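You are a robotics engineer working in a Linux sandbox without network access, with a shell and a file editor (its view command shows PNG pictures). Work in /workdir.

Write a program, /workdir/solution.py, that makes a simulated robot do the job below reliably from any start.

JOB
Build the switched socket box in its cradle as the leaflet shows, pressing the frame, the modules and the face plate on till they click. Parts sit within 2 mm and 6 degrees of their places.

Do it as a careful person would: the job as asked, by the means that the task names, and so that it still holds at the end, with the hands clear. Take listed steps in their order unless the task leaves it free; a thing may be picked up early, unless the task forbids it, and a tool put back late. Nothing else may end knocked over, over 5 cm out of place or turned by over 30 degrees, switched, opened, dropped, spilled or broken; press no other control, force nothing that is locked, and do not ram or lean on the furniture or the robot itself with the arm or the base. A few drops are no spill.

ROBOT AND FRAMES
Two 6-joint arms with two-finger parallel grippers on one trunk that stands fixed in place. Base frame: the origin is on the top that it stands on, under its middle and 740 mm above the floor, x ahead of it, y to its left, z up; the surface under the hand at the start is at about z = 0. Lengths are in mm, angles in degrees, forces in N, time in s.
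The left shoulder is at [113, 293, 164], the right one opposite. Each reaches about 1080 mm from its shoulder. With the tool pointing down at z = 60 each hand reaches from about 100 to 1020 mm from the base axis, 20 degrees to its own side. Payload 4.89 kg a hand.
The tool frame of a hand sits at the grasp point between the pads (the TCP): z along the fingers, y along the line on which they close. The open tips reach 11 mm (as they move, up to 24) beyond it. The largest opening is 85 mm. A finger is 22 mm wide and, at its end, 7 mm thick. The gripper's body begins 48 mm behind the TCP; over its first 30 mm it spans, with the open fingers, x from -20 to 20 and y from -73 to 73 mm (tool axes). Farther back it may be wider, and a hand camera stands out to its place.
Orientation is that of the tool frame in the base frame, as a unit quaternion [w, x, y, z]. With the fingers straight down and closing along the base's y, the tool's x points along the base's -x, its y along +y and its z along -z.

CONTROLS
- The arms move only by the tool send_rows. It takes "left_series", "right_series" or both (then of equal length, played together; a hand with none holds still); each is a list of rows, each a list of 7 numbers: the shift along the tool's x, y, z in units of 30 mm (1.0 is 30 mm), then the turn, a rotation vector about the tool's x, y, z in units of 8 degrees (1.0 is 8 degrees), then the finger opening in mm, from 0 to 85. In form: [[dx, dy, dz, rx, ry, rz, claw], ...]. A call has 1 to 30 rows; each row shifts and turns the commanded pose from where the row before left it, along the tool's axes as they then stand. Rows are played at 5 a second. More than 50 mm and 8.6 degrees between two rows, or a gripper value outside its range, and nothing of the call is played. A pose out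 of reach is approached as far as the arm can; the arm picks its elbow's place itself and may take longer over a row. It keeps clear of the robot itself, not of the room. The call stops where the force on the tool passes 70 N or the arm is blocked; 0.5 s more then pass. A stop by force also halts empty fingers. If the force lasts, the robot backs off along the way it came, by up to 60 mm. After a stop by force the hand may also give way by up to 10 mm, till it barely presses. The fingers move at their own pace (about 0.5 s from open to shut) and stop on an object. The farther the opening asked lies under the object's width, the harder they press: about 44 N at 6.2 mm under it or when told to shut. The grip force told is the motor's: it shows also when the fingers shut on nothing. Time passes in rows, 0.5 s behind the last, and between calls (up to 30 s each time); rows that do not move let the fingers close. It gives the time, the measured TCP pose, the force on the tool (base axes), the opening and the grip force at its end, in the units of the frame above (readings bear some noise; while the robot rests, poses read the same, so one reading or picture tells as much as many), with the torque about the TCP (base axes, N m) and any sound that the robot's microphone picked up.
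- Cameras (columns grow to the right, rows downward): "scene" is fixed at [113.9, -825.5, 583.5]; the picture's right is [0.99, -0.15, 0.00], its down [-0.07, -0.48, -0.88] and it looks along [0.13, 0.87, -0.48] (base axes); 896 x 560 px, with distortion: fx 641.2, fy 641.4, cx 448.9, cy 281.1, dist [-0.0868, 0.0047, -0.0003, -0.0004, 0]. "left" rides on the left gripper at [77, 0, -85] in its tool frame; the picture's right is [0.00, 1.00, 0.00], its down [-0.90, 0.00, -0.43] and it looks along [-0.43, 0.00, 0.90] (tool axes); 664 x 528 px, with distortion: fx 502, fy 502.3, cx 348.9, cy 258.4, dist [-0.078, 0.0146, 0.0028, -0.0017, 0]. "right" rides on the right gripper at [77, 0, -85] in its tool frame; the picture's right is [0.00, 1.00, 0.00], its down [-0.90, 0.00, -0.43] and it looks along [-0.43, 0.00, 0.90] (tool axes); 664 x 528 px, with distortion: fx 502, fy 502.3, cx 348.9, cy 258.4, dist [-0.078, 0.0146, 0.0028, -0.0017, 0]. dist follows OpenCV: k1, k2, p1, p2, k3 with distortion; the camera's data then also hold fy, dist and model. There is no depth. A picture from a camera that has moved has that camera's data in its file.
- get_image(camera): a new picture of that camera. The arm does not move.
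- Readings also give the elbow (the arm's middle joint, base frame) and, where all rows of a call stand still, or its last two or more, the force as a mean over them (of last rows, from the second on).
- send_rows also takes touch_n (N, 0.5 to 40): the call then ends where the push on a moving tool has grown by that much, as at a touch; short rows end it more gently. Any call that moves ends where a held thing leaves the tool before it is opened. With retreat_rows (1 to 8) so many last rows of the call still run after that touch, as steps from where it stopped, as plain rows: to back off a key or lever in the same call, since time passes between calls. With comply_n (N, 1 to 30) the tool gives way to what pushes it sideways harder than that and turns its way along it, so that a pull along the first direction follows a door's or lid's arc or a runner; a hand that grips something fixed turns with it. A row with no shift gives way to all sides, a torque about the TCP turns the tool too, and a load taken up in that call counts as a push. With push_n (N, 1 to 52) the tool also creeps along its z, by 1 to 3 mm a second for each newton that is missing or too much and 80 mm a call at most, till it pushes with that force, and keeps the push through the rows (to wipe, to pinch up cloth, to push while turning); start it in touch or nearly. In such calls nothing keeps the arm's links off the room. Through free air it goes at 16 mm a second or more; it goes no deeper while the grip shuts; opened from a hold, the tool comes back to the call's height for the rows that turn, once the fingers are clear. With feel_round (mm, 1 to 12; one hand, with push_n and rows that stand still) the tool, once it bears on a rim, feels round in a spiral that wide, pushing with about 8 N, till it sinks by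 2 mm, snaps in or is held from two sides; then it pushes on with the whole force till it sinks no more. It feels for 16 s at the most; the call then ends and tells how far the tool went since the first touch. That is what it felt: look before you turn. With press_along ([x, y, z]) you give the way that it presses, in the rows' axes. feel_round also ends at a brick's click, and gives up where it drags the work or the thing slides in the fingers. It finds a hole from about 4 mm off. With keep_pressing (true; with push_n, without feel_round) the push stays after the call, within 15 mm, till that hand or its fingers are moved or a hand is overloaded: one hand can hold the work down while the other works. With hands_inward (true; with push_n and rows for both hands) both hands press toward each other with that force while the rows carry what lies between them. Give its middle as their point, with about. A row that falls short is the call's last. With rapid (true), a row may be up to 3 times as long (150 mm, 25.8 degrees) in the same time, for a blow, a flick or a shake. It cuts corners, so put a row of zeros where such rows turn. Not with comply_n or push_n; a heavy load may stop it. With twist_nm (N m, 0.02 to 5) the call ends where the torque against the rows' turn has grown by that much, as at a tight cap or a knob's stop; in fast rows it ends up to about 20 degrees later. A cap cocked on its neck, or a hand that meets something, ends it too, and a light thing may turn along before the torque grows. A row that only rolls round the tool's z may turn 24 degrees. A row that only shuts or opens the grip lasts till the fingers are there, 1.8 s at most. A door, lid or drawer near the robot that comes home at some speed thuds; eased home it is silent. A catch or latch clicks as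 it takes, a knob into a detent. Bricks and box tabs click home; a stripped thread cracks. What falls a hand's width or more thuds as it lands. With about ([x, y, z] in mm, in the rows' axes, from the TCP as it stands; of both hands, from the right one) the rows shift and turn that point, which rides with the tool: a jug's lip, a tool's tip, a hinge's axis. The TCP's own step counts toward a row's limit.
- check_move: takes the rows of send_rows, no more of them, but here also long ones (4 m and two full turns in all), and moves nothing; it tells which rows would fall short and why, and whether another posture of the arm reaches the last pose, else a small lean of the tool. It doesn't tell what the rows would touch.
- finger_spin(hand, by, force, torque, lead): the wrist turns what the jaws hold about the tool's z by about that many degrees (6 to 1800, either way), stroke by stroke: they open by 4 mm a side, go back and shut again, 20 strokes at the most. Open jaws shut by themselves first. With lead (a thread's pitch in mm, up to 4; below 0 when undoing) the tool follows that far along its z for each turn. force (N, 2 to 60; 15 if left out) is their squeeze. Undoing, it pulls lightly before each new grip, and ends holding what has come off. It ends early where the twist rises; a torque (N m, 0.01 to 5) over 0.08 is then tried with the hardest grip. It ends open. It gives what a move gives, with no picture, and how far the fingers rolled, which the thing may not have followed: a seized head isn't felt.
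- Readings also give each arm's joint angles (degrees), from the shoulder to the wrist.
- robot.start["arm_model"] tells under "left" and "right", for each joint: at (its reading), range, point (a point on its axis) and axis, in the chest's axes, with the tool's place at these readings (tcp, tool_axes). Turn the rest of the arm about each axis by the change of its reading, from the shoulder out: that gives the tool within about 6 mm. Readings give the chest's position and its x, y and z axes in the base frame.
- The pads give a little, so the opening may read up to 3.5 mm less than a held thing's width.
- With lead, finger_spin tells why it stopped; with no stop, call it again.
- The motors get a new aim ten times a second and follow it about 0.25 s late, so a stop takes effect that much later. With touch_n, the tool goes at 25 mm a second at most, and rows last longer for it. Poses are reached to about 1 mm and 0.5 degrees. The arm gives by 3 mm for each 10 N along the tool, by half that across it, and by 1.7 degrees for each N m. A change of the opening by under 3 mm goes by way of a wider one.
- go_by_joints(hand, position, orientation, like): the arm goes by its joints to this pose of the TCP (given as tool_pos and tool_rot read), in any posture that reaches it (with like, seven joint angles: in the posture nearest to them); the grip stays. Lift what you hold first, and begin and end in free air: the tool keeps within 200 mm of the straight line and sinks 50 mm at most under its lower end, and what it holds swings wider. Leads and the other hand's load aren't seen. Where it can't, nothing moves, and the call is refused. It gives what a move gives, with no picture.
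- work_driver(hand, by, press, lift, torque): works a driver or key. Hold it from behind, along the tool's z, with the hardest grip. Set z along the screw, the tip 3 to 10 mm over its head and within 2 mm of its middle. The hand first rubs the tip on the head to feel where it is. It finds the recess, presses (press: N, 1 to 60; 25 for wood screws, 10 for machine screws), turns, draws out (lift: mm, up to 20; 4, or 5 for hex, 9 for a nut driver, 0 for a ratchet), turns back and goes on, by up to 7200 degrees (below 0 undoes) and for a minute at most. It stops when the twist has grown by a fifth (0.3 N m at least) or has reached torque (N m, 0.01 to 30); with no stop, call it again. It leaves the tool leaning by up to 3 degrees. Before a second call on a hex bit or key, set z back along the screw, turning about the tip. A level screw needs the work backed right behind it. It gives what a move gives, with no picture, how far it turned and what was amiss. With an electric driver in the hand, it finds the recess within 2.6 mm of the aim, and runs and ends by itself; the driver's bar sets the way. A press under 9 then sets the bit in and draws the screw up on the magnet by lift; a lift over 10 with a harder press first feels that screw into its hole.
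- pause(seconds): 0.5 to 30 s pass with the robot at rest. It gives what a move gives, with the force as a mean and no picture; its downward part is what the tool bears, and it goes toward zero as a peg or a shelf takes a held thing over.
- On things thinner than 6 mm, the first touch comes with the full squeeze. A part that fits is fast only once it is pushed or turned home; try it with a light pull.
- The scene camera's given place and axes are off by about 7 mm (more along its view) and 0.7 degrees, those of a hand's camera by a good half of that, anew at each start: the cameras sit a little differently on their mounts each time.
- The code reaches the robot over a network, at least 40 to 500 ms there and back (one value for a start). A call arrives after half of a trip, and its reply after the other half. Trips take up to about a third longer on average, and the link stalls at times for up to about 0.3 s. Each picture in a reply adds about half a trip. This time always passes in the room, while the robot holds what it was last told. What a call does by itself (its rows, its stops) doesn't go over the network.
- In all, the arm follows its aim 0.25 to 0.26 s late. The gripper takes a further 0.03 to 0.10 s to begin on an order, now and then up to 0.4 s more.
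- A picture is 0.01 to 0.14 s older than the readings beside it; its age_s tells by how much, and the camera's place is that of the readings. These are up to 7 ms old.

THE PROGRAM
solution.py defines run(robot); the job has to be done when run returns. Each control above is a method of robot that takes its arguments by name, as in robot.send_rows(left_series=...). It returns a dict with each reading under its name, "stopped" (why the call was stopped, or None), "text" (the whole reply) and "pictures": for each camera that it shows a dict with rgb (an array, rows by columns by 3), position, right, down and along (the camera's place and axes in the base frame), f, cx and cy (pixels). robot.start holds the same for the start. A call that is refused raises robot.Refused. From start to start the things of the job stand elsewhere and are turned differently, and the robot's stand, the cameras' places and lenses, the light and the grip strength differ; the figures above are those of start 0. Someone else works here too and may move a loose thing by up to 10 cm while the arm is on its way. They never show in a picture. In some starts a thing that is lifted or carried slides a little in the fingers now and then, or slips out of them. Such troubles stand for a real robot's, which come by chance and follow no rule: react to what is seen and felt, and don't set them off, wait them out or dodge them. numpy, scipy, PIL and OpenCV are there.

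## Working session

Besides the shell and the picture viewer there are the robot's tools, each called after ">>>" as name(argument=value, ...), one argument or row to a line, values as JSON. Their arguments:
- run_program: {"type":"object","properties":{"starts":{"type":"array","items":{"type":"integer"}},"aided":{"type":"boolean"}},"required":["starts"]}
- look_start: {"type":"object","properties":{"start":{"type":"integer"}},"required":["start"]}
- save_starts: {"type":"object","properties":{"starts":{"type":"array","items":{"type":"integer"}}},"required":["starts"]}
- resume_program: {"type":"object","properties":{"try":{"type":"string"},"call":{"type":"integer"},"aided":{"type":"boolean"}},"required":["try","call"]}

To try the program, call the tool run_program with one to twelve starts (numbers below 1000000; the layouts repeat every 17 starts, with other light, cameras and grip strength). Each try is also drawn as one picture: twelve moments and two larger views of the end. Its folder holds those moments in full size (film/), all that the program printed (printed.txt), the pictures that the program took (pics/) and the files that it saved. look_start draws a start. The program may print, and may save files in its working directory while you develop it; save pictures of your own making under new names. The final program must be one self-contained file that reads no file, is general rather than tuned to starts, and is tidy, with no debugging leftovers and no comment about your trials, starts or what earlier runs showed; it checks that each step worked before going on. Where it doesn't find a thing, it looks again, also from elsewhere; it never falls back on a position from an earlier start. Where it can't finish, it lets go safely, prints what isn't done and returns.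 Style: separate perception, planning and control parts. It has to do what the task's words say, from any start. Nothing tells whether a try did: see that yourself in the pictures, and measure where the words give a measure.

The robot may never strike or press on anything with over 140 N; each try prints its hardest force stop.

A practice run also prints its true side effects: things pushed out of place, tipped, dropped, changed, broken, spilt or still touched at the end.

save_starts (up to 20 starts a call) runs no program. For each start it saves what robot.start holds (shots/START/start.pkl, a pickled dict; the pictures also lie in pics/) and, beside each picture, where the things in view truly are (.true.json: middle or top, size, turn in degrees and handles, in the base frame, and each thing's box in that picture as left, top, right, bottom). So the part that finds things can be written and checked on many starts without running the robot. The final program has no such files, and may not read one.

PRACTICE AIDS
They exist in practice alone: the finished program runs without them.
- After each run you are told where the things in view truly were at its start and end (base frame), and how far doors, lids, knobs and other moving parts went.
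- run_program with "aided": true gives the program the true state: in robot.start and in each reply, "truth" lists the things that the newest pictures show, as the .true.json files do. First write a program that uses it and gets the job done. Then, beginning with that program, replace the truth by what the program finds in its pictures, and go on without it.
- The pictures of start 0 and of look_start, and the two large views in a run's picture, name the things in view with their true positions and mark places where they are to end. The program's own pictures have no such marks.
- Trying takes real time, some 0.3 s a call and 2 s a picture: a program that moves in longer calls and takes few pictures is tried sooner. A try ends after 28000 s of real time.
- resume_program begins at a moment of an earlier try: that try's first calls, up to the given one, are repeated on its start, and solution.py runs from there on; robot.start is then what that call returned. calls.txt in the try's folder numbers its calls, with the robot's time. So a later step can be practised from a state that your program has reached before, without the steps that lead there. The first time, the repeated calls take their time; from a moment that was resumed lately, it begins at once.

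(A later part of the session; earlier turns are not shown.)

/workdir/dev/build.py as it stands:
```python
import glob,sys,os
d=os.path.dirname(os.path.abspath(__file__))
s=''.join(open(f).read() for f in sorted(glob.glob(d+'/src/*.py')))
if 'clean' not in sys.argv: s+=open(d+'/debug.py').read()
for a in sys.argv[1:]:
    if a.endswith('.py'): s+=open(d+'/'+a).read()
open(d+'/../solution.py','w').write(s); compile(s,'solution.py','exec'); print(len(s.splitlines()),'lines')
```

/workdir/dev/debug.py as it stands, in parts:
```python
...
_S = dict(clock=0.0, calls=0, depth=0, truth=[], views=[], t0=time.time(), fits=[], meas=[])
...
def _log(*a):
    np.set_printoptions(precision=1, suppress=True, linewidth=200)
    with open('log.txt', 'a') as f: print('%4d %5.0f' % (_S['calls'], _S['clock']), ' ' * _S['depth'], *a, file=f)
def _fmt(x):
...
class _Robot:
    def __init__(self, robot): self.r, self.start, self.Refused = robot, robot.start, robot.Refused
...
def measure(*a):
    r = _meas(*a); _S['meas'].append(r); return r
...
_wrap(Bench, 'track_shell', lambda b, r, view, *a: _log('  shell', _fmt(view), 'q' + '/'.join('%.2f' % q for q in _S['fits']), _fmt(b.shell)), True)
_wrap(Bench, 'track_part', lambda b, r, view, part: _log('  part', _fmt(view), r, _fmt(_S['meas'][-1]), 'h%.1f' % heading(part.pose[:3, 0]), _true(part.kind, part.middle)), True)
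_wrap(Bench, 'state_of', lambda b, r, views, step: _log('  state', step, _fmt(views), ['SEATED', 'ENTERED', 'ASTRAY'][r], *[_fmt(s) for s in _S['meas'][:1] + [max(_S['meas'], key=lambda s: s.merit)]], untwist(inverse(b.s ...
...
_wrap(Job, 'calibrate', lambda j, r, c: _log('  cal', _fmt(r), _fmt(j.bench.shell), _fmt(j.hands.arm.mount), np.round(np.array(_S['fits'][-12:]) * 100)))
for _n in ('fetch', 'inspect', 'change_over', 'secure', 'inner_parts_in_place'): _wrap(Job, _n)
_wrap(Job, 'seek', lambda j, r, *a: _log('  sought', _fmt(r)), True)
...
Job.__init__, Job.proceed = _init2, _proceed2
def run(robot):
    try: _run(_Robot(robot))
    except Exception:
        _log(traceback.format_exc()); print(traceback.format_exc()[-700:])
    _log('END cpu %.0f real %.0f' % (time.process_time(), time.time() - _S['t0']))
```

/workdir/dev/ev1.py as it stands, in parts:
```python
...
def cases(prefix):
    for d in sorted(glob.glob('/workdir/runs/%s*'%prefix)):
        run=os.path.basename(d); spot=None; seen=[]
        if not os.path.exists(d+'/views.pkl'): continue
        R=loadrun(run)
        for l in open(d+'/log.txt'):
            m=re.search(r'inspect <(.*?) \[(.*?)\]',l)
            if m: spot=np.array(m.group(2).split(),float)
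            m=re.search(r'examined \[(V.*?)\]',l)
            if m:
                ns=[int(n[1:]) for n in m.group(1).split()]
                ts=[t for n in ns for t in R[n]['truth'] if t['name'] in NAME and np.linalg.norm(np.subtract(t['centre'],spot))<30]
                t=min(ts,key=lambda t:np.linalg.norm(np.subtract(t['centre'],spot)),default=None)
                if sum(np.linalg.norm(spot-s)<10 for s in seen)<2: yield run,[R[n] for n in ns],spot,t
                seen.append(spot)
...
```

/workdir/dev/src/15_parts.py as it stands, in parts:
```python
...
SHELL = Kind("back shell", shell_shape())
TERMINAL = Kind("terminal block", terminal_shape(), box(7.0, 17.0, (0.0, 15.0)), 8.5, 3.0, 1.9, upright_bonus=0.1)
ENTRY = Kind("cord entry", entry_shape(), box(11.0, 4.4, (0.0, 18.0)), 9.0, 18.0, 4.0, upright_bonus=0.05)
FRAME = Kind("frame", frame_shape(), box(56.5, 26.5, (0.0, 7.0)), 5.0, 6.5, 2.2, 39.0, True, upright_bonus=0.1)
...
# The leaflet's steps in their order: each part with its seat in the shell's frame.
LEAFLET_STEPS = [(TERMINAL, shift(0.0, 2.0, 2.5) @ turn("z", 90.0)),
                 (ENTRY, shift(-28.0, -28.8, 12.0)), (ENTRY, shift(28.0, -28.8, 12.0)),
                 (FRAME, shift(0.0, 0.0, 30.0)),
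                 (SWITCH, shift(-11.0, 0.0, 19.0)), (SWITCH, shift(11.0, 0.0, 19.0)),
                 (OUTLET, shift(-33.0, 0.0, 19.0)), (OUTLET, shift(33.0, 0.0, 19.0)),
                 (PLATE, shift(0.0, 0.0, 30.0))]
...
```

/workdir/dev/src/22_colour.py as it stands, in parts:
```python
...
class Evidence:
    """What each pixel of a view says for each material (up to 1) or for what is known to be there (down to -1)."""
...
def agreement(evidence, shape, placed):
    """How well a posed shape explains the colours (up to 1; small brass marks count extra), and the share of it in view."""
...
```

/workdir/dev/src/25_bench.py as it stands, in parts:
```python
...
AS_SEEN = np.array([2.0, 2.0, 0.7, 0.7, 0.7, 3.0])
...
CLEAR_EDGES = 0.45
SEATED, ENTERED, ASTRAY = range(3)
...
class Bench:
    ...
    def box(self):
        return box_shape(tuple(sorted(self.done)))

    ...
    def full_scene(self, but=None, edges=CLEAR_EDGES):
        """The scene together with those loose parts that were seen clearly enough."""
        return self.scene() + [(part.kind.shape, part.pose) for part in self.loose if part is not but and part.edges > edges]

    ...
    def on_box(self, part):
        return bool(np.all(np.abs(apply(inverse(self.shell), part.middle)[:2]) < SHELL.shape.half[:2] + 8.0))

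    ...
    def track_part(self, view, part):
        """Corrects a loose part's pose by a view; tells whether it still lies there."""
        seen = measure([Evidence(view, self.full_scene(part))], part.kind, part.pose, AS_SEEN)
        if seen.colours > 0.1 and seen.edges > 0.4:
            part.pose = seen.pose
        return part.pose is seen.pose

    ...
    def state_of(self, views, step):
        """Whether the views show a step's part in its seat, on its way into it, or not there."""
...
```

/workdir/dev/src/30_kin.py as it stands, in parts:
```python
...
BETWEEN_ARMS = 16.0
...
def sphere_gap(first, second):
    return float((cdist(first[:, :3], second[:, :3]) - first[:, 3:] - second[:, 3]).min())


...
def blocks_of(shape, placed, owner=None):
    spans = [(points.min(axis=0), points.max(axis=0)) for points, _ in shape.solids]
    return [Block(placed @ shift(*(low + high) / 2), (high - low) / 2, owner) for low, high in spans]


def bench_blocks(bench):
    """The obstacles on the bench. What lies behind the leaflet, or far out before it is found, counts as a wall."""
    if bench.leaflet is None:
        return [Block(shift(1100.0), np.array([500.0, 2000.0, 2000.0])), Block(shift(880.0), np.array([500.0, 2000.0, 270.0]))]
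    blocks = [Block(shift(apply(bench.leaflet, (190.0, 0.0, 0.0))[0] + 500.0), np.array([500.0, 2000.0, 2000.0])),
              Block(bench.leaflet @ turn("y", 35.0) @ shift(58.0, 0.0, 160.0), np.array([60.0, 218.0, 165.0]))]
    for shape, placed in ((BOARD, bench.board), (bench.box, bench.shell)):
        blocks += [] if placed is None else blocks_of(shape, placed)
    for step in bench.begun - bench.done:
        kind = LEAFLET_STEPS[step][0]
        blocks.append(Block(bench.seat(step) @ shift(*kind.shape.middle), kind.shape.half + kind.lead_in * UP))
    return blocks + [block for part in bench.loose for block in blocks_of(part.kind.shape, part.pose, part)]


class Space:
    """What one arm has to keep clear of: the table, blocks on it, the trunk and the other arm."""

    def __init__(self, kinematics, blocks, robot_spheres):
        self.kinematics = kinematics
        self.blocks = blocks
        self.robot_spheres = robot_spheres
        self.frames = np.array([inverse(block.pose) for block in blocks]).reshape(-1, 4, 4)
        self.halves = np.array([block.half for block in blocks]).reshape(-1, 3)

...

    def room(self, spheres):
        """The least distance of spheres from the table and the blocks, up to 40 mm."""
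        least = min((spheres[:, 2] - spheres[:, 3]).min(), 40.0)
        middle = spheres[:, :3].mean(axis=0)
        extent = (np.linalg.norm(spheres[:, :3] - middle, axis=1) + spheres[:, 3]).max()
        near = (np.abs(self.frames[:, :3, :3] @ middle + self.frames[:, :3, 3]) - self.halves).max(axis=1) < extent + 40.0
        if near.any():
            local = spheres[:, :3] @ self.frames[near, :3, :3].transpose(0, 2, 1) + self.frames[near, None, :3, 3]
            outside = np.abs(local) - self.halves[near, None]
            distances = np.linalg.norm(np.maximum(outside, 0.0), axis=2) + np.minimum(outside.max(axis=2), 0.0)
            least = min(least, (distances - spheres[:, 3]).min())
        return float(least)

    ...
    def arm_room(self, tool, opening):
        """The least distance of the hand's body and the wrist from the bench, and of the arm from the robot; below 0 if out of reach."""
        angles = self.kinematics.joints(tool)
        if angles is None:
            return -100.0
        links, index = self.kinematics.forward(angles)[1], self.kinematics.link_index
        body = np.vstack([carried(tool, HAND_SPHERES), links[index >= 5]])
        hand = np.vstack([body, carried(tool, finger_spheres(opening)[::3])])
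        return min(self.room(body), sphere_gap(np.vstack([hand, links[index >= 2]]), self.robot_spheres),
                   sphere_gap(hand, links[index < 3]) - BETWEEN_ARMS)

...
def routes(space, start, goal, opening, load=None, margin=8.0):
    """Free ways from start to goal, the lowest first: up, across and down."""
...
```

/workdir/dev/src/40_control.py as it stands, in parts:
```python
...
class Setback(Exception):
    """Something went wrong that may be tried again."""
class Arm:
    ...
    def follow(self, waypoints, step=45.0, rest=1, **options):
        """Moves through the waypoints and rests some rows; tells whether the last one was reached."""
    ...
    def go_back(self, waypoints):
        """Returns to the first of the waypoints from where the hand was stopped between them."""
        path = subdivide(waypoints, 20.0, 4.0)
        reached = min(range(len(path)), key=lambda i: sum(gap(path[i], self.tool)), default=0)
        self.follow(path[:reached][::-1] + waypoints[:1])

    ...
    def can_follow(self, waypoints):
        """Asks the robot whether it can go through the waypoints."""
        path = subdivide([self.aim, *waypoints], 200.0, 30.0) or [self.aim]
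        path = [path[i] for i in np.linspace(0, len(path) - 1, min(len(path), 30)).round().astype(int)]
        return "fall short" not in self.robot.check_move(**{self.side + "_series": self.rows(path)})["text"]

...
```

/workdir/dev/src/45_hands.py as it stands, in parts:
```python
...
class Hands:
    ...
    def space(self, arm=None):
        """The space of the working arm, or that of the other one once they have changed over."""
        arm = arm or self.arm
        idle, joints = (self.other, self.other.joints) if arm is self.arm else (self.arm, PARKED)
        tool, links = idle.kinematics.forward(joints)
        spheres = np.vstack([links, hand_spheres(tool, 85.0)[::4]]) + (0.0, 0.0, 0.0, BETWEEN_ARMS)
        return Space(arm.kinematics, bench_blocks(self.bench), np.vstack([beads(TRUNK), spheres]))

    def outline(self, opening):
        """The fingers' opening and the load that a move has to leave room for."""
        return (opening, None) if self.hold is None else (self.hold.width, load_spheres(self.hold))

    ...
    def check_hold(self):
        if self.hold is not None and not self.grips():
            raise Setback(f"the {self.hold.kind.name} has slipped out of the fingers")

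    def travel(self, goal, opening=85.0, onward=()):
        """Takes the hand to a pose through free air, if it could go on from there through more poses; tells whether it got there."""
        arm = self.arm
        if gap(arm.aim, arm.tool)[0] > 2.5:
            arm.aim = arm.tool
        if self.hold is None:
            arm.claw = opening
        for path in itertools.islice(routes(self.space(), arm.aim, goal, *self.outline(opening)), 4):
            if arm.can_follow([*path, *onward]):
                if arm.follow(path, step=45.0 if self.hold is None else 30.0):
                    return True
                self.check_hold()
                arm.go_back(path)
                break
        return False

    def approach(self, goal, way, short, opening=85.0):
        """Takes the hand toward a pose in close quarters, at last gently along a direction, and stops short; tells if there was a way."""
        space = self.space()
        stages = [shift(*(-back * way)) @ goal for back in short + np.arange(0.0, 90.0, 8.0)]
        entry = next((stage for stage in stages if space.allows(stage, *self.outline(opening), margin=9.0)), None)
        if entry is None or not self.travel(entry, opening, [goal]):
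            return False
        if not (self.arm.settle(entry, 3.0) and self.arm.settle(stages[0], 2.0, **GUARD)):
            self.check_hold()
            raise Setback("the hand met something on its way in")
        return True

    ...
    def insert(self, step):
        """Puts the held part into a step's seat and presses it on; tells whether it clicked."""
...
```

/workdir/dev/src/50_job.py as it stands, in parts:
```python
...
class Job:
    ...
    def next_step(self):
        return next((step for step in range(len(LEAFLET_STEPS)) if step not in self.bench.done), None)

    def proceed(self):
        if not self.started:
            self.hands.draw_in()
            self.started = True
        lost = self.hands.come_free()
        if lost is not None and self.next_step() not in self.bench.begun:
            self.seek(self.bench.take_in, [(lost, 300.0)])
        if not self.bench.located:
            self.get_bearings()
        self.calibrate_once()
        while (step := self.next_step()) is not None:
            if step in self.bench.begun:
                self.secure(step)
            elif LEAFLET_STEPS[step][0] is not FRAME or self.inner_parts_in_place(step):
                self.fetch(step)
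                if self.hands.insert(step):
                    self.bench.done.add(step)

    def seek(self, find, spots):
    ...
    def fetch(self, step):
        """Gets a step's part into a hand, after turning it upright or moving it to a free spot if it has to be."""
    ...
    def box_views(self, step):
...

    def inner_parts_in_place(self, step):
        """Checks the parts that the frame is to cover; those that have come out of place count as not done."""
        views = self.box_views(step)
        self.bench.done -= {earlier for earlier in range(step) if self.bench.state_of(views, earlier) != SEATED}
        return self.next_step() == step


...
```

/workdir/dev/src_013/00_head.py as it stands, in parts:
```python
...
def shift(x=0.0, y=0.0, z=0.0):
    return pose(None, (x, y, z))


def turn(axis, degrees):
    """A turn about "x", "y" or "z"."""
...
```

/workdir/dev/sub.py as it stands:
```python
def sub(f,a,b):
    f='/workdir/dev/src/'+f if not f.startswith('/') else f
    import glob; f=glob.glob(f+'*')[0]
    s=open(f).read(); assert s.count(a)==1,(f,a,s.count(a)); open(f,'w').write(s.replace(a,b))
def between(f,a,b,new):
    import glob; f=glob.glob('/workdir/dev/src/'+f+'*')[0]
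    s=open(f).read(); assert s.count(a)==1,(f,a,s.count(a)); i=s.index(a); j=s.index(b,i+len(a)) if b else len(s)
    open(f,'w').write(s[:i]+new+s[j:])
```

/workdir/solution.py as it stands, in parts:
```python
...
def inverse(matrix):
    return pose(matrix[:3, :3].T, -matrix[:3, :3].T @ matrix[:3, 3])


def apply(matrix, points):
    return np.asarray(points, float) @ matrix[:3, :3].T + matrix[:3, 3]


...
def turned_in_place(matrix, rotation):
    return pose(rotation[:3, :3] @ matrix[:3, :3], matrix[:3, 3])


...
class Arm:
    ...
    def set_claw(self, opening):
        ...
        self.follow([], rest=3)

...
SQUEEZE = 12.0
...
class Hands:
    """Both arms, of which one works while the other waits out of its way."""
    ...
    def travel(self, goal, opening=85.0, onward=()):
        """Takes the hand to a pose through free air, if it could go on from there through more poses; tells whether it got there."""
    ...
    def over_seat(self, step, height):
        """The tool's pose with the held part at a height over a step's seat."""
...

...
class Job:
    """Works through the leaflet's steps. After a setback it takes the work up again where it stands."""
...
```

```bash
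cd /workdir/dev; cp -r src src_017; python3 - <<'E'
from sub import *
# terminal seat
sub('15','box(7.0, 17.0, (0.0, 15.0)), 8.5, 3.0, 1.9,','box(7.0, 17.0, (0.0, 15.0)), 8.5, 2.2, 1.1,')
sub('15','shift(0.0, 2.0, 2.5) @ turn("z", 90.0)','shift(0.0, 2.0, 3.3) @ turn("z", 90.0)')
# phantom obstacles in the box
sub('30','''    return blocks + [block for part in bench.loose for block in blocks_of(part.kind.shape, part.pose, part)]''',
'''    parts = [part for part in bench.loose if part.edges > CLEAR_EDGES or not bench.on_box(part)]
    return blocks + [block for part in parts for block in blocks_of(part.kind.shape, part.pose, part)]''')
# eased space
sub('30','''    def __init__(self, kinematics, blocks, robot_spheres):
        self.kinematics = kinematics
        self.blocks = blocks
        self.robot_spheres = robot_spheres
''','''    def __init__(self, kinematics, blocks, robot_spheres, leeway=0.0):
        self.kinematics, self.blocks, self.robot_spheres, self.leeway = kinematics, blocks, robot_spheres, leeway
''')
sub('30','''    def room(self, spheres):''','''    def eased(self):
        """The same space with hardly a margin to the robot itself."""
        return Space(self.kinematics, self.blocks, self.robot_spheres, BETWEEN_ARMS)

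    def room(self, spheres):''')
sub('30','''        return min(self.room(body), sphere_gap(np.vstack([hand, links[index >= 2]]), self.robot_spheres),
                   sphere_gap(hand, links[index < 3]) - BETWEEN_ARMS)''',
'''        to_robot = min(sphere_gap(np.vstack([hand, links[index >= 2]]), self.robot_spheres), sphere_gap(hand, links[index < 3]) - BETWEEN_ARMS)
        return min(self.room(body), to_robot + self.leeway)''')
between('45','''        for path in itertools.islice(routes(self.space(), arm.aim, goal, *self.outline(opening)), 4):''','''    def approach(''',
'''        space, start = self.space(), arm.aim
        for way in (space, space.eased()):
            for path in itertools.islice(routes(way, start, goal, *self.outline(opening)), 3):
                if arm.can_follow([*path, *onward]):
                    return self.take(path)
                if onward and arm.can_follow(path):
                    return False
        return False

    def take(self, path):
        """Follows a free path; where something stops the hand, it goes back. Tells whether it got through."""
        if self.arm.follow(path, step=45.0 if self.hold is None else 30.0):
            return True
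        self.check_hold()
        self.arm.go_back(path)
        return False

''')
sub('25','''        """Corrects a loose part's pose by a view; tells whether it still lies there."""
        seen = measure([Evidence(view, self.full_scene(part))], part.kind, part.pose, AS_SEEN)
''','''        """Corrects a loose part's pose by a view, unless it is hidden; tells whether it may still lie there."""
        evidence = Evidence(view, self.full_scene(part))
        if agreement(evidence, part.kind.shape, part.pose)[1] < 0.4:
            return True
        seen = measure([evidence], part.kind, part.pose, AS_SEEN)
''')
sub('50','''            elif LEAFLET_STEPS[step][0] is not FRAME or self.inner_parts_in_place(step):
                self.fetch(step)
                if self.hands.insert(step):
                    self.bench.done.add(step)
''','''                continue
            if LEAFLET_STEPS[step][0] is FRAME:
                self.check_inner_parts(step)
            self.fetch(step)
            if self.hands.insert(step):
                self.bench.done.add(step)
''')
between('50','''    def inner_parts_in_place(''','''

def run(''','''    def check_inner_parts(self, step):
        """Checks the parts that the frame is to cover; those that have come out of place count as not done."""
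        views = self.box_views(step)
        self.bench.done -= {earlier for earlier in range(step) if self.bench.state_of(views, earlier) != SEATED}
        if self.next_step() != step:
            raise Setback(f"the {LEAFLET_STEPS[self.next_step()][0].name} has come out of its place")
''')
sub('/workdir/dev/debug.py',"'inner_parts_in_place'","'check_inner_parts'")
sub('/workdir/dev/debug.py',"_log('  part', _fmt(view), r, _fmt(_S['meas'][-1]),","_log('  part', _fmt(view), r, _fmt(_S['meas'][-1:]),")
E
python3 build.py; python3 -c "
import sys; sys.path.insert(0,'/workdir'); import solution"; cat rv.py; cat w4.py; cat ev1.py
```

```text
2170 lines
from lib import *
import lib
def loadrun(run):
    d=glob.glob('/workdir/runs/%s*'%run)[0]
    f=open(d+'/views.pkl','rb'); L=[]
    while 1:
        try: L.append(pickle.load(f))
        except EOFError: break
    ps=sorted([p for p in glob.glob(d+'/pics/*.png') if not os.path.basename(p).startswith('000')], key=lambda p:int(os.path.basename(p).split('_')[0]))
    if len(ps)!=len(L): print('mismatch',len(ps),len(L))
    for x,p in zip(L,ps): x['file']=p
    return {x['n']:x for x in L}
def view(x):
    pic=dict(rgb=cv2.imread(x['file'])[...,::-1],f=x['focal'][0],fy=x['focal'][1],cx=x['centre'][0],cy=x['centre'][1],dist=x['dist'])
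    return View(pic,x['tool'],x['mount'],x['opening'])
KIND={k.name:k for k in (TERMINAL,ENTRY,FRAME,SWITCH,OUTLET,PLATE)}
def bench_of(x):
    b=Bench([np.array([60.,420,164]),np.array([60.,-420,164])]); b.shell,b.leaflet,b.done=x['shell'],x['leaflet'],set(x['done']); b.board_turn=None if x['board'] is None else np.eye(4); b.located=True
    b.loose=[Sighting(KIND[l[0]],*l[1:]) for l in x['loose']]
    return b
if __name__=='__main__':
    R=loadrun(sys.argv[1]); ims=[]
    for n in sys.argv[2:]:
        im=cv2.imread(R[int(n)]['file'])[...,::-1].copy(); cv2.putText(im,n,(5,20),0,.7,(255,255,0),2); ims.append(im)
    sheet(ims,W=664*min(len(ims),3 if len(ims)>4 else 2))
from ev1 import *
ims=[]
def show(run,ns,spot):
    R=loadrun(run); xs=[R[n] for n in ns]; spot=np.array(spot,float)
    b=bench_of(xs[-1]); b.loose=[p for p in b.loose if np.linalg.norm(p.middle-spot)>25 and p.edges>.45]
    vs=[view(x) for x in xs]; ev=[Evidence(v,b.full_scene()) for v in vs]
    t=min([t for x in xs for t in x['truth'] if t['name'] in NAME],key=lambda t:np.linalg.norm(np.subtract(t['centre'],spot))); print(run,ns,t['centre'],t['yaw'],t['tilt'],t['foot_top_z'])
    for e in ev:
        centre=e.view.project(spot)
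        near=[(np.linalg.norm(p[::7]-centre,axis=1).min(),p,a) for p,a in blobs(e)]
        d,p,a=min(near,key=lambda b:b[0],default=(np.inf,None,None)); print(' blob',round(d),a and round(a))
        if d<70:
            for s in identify(e,p,a,b.kinds_left())[:5]: print('   ',s.kind.name,s.middle.round(1),s.pose[2,:3].round(1),'c%.2f e%.2f'%(s.colours,s.edges))
        c=centre.astype(int); lo=np.maximum(c-90,0); im=e.view.rgb[lo[1]:c[1]+90,lo[0]:c[0]+90].clip(0,255).astype(np.uint8); m=e.unexplained[lo[1]:c[1]+90,lo[0]:c[0]+90].astype(np.uint8)
        im=cv2.resize(im,None,fx=2.3,fy=2.3); m=cv2.resize(m,None,fx=2.3,fy=2.3,interpolation=0)
        cv2.drawContours(im,cv2.findContours(m,cv2.RETR_LIST,cv2.CHAIN_APPROX_NONE)[0],-1,(255,0,255),1); ims.append(im)
for a in eval(sys.argv[1]): show(*a)
sheet(ims)
# replays the examinations of logged runs:  ev1.py RUNPREFIX [odd|false|all] [part k/n]
from rv import *
import re
def cases(prefix):
    for d in sorted(glob.glob('/workdir/runs/%s*'%prefix)):
        run=os.path.basename(d); spot=None; seen=[]
        if not os.path.exists(d+'/views.pkl'): continue
        R=loadrun(run)
        for l in open(d+'/log.txt'):
            m=re.search(r'inspect <(.*?) \[(.*?)\]',l)
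            if m: spot=np.array(m.group(2).split(),float)
            m=re.search(r'examined \[(V.*?)\]',l)
            if m:
                ns=[int(n[1:]) for n in m.group(1).split()]
                ts=[t for n in ns for t in R[n]['truth'] if t['name'] in NAME and np.linalg.norm(np.subtract(t['centre'],spot))<30]
                t=min(ts,key=lambda t:np.linalg.norm(np.subtract(t['centre'],spot)),default=None)
                if sum(np.linalg.norm(spot-s)<10 for s in seen)<2: yield run,[R[n] for n in ns],spot,t
                seen.append(spot)
if __name__=='__main__':
    mode=sys.argv[2]; k,n=map(int,sys.argv[3].split('/'))
    cs=[c for c in cases(sys.argv[1]) if mode=='all' or (c[3] is None)==(mode=='false') and (mode=='false' or (c[3]['tilt']>10)==(mode=='odd'))]
    for run,xs,spot,t in cs[k::n]:
        b=bench_of(xs[-1]); b.loose=[p for p in b.loose if np.linalg.norm(p.middle-spot)>25 and p.edges>.45]
        vs=[view(x) for x in xs]
        s=scrutinise([Evidence(v,b.full_scene()) for v in vs],spot,b.kinds_left())
        bad=s is not None and s.edges>CLEAR_EDGES and s.colours>.1 if t is None else s is None or s.kind is not NAME[t['name']] or abs(s.tilt-t['tilt'])>8 or np.linalg.norm(s.middle-t['centre'])>2.5 or s.edges<CLEAR_EDGES
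        print('BAD' if bad else 'ok ',run,[x['n'] for x in xs],spot,t and (t['name'][-8:],t['tilt']),s and '%s t%.0f c%.2f e%.2f'%(s.kind.name,s.tilt,s.colours,s.edges),'' if not(t and s) else (s.middle-t['centre']).round(1),flush=True)
```

```bash
cd /workdir/dev; for d in ../runs/01[37]_*; do grep -n "slipped\|left the tool" $d/log.txt | grep -i "SETBACK" | while IFS=: read n rest; do echo "== $(basename $d)"; sed -n "$((n-3)),$((n))p" $d/log.txt | sed 's/  */ /g' | cut -c1-170; done; done 2>/dev/null | head -120
```

```text
== 017_start103
 403 774 picked True left 40.1
 403 774 insert 7
 405 778 ! stopped in row 8 (left hand): the held thing left the tool; the commanded pose is now the [] [351.5, 58.8, 116.2] [0.4, 0.3, 0.4] 28.1
 405 778 SETBACK Setback('the outlet has slipped out of the fingers')
== 017_start110
 293 513 picked True right 60.2
 293 513 insert 8
 295 517 ! stopped in row 7 (right hand): the held thing left the tool; the commanded pose is now the [] [396.6, -119.5, 79.2] [-0.2, -0.2, -0.3] 48.6
 295 517 SETBACK Setback('the face plate has slipped out of the fingers')
== 017_start112
1113 1909 picked True right 34.0
1113 1909 lay_down P[ 0. 0. -0.2] z[0. 0. 1.] h0.0
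1115 1912 ! stopped in row 5 (right hand): the held thing left the tool; the commanded pose is now the [] [259.7, -28.4, 48.0] [0.4, 0.1, 2.0] 21.2
1115 1912 SETBACK Setback('the terminal block has slipped out of the fingers')
== 017_start114
 252 393 picked True right 39.8
 252 393 lay_down P[ 0. 0. -0.2] z[0. 0. 1.] h0.0
 254 402 ! stopped in row 30 (right hand): the held thing left the tool; the commanded pose is now th [] [327.9, -49.0, 51.2] [-0.5, -0.2, 0.5] 28.0
 254 402 SETBACK Setback('the outlet has slipped out of the fingers')
== 017_start114
 282 454 picked True right 33.9
 282 454 lay_down P[13.6 0. 8.4] z[-1. 0. 0.1] h0.0
 285 459 ! stopped in row 2 (right hand): the force on the tool changed by as much as was asked; the [] [330.1, -90.4, 54.5] [-0.3, -1.0, 1.3] 22.2
 285 459 SETBACK Setback('the outlet has slipped out of the fingers')
== 017_start119
 288 440 picked True right 39.8
 288 440 insert 5
 290 443 ! stopped in row 10 (right hand): the held thing left the tool; the commanded pose is now th [] [203.8, 64.2, 116.2] [-1.0, 0.4, 0.2] 28.1
 290 443 SETBACK Setback('the switch has slipped out of the fingers')
```

```bash
cd /workdir/dev; cat build.py; cat > xdrop.py <<'E'


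# ---- practice experiment: lets parts go over the open shell to exercise the recovery
_ins, _dropped, _next = Hands.insert, set(), Job.next_step
DROP_STEPS, LAST = (0, 1, 2), 2
SETBACKS_PER_STEP = 5
def _insert(self, step):
    if step in DROP_STEPS and step not in _dropped:
        _dropped.add(step)
        rng = np.random.default_rng(int(abs(self.bench.shell[0, 3]) * 1000) + step)
        for _ in range(10):
            spot = apply(self.bench.shell, (rng.uniform(-48, 48), rng.uniform(-26, 20), rng.uniform(46, 62)))
            goal = turned_in_place(self.over_seat(step, 0.0), turn('z', rng.uniform(-40, 40)))
            goal = shift(*(spot - (goal @ self.hold.pose)[:3, 3])) @ goal
            if self.travel(goal): break
        _log('DROP', step, apply(inverse(self.bench.shell), spot))
        self.arm.set_claw(self.hold.width + 10); self.arm.set_claw(self.hold.width - SQUEEZE)
        self.check_hold()
    return _ins(self, step)
Hands.insert = _insert
Job.next_step = lambda self: None if _next(self) is None or _next(self) > LAST else _next(self)
E
python3 build.py debug xdrop.py; tail -5 ../solution.py
```

```text
import glob,sys,os
d=os.path.dirname(os.path.abspath(__file__))
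s=''.join(open(f).read() for f in sorted(glob.glob(d+'/src/*.py')))
if 'clean' not in sys.argv: s+=open(d+'/debug.py').read()
for a in sys.argv[1:]:
    if a.endswith('.py'): s+=open(d+'/'+a).read()
open(d+'/../solution.py','w').write(s); compile(s,'solution.py','exec'); print(len(s.splitlines()),'lines')
2191 lines
        self.arm.set_claw(self.hold.width + 10); self.arm.set_claw(self.hold.width - SQUEEZE)
        self.check_hold()
    return _ins(self, step)
Hands.insert = _insert
Job.next_step = lambda self: None if _next(self) is None or _next(self) > LAST else _next(self)
```

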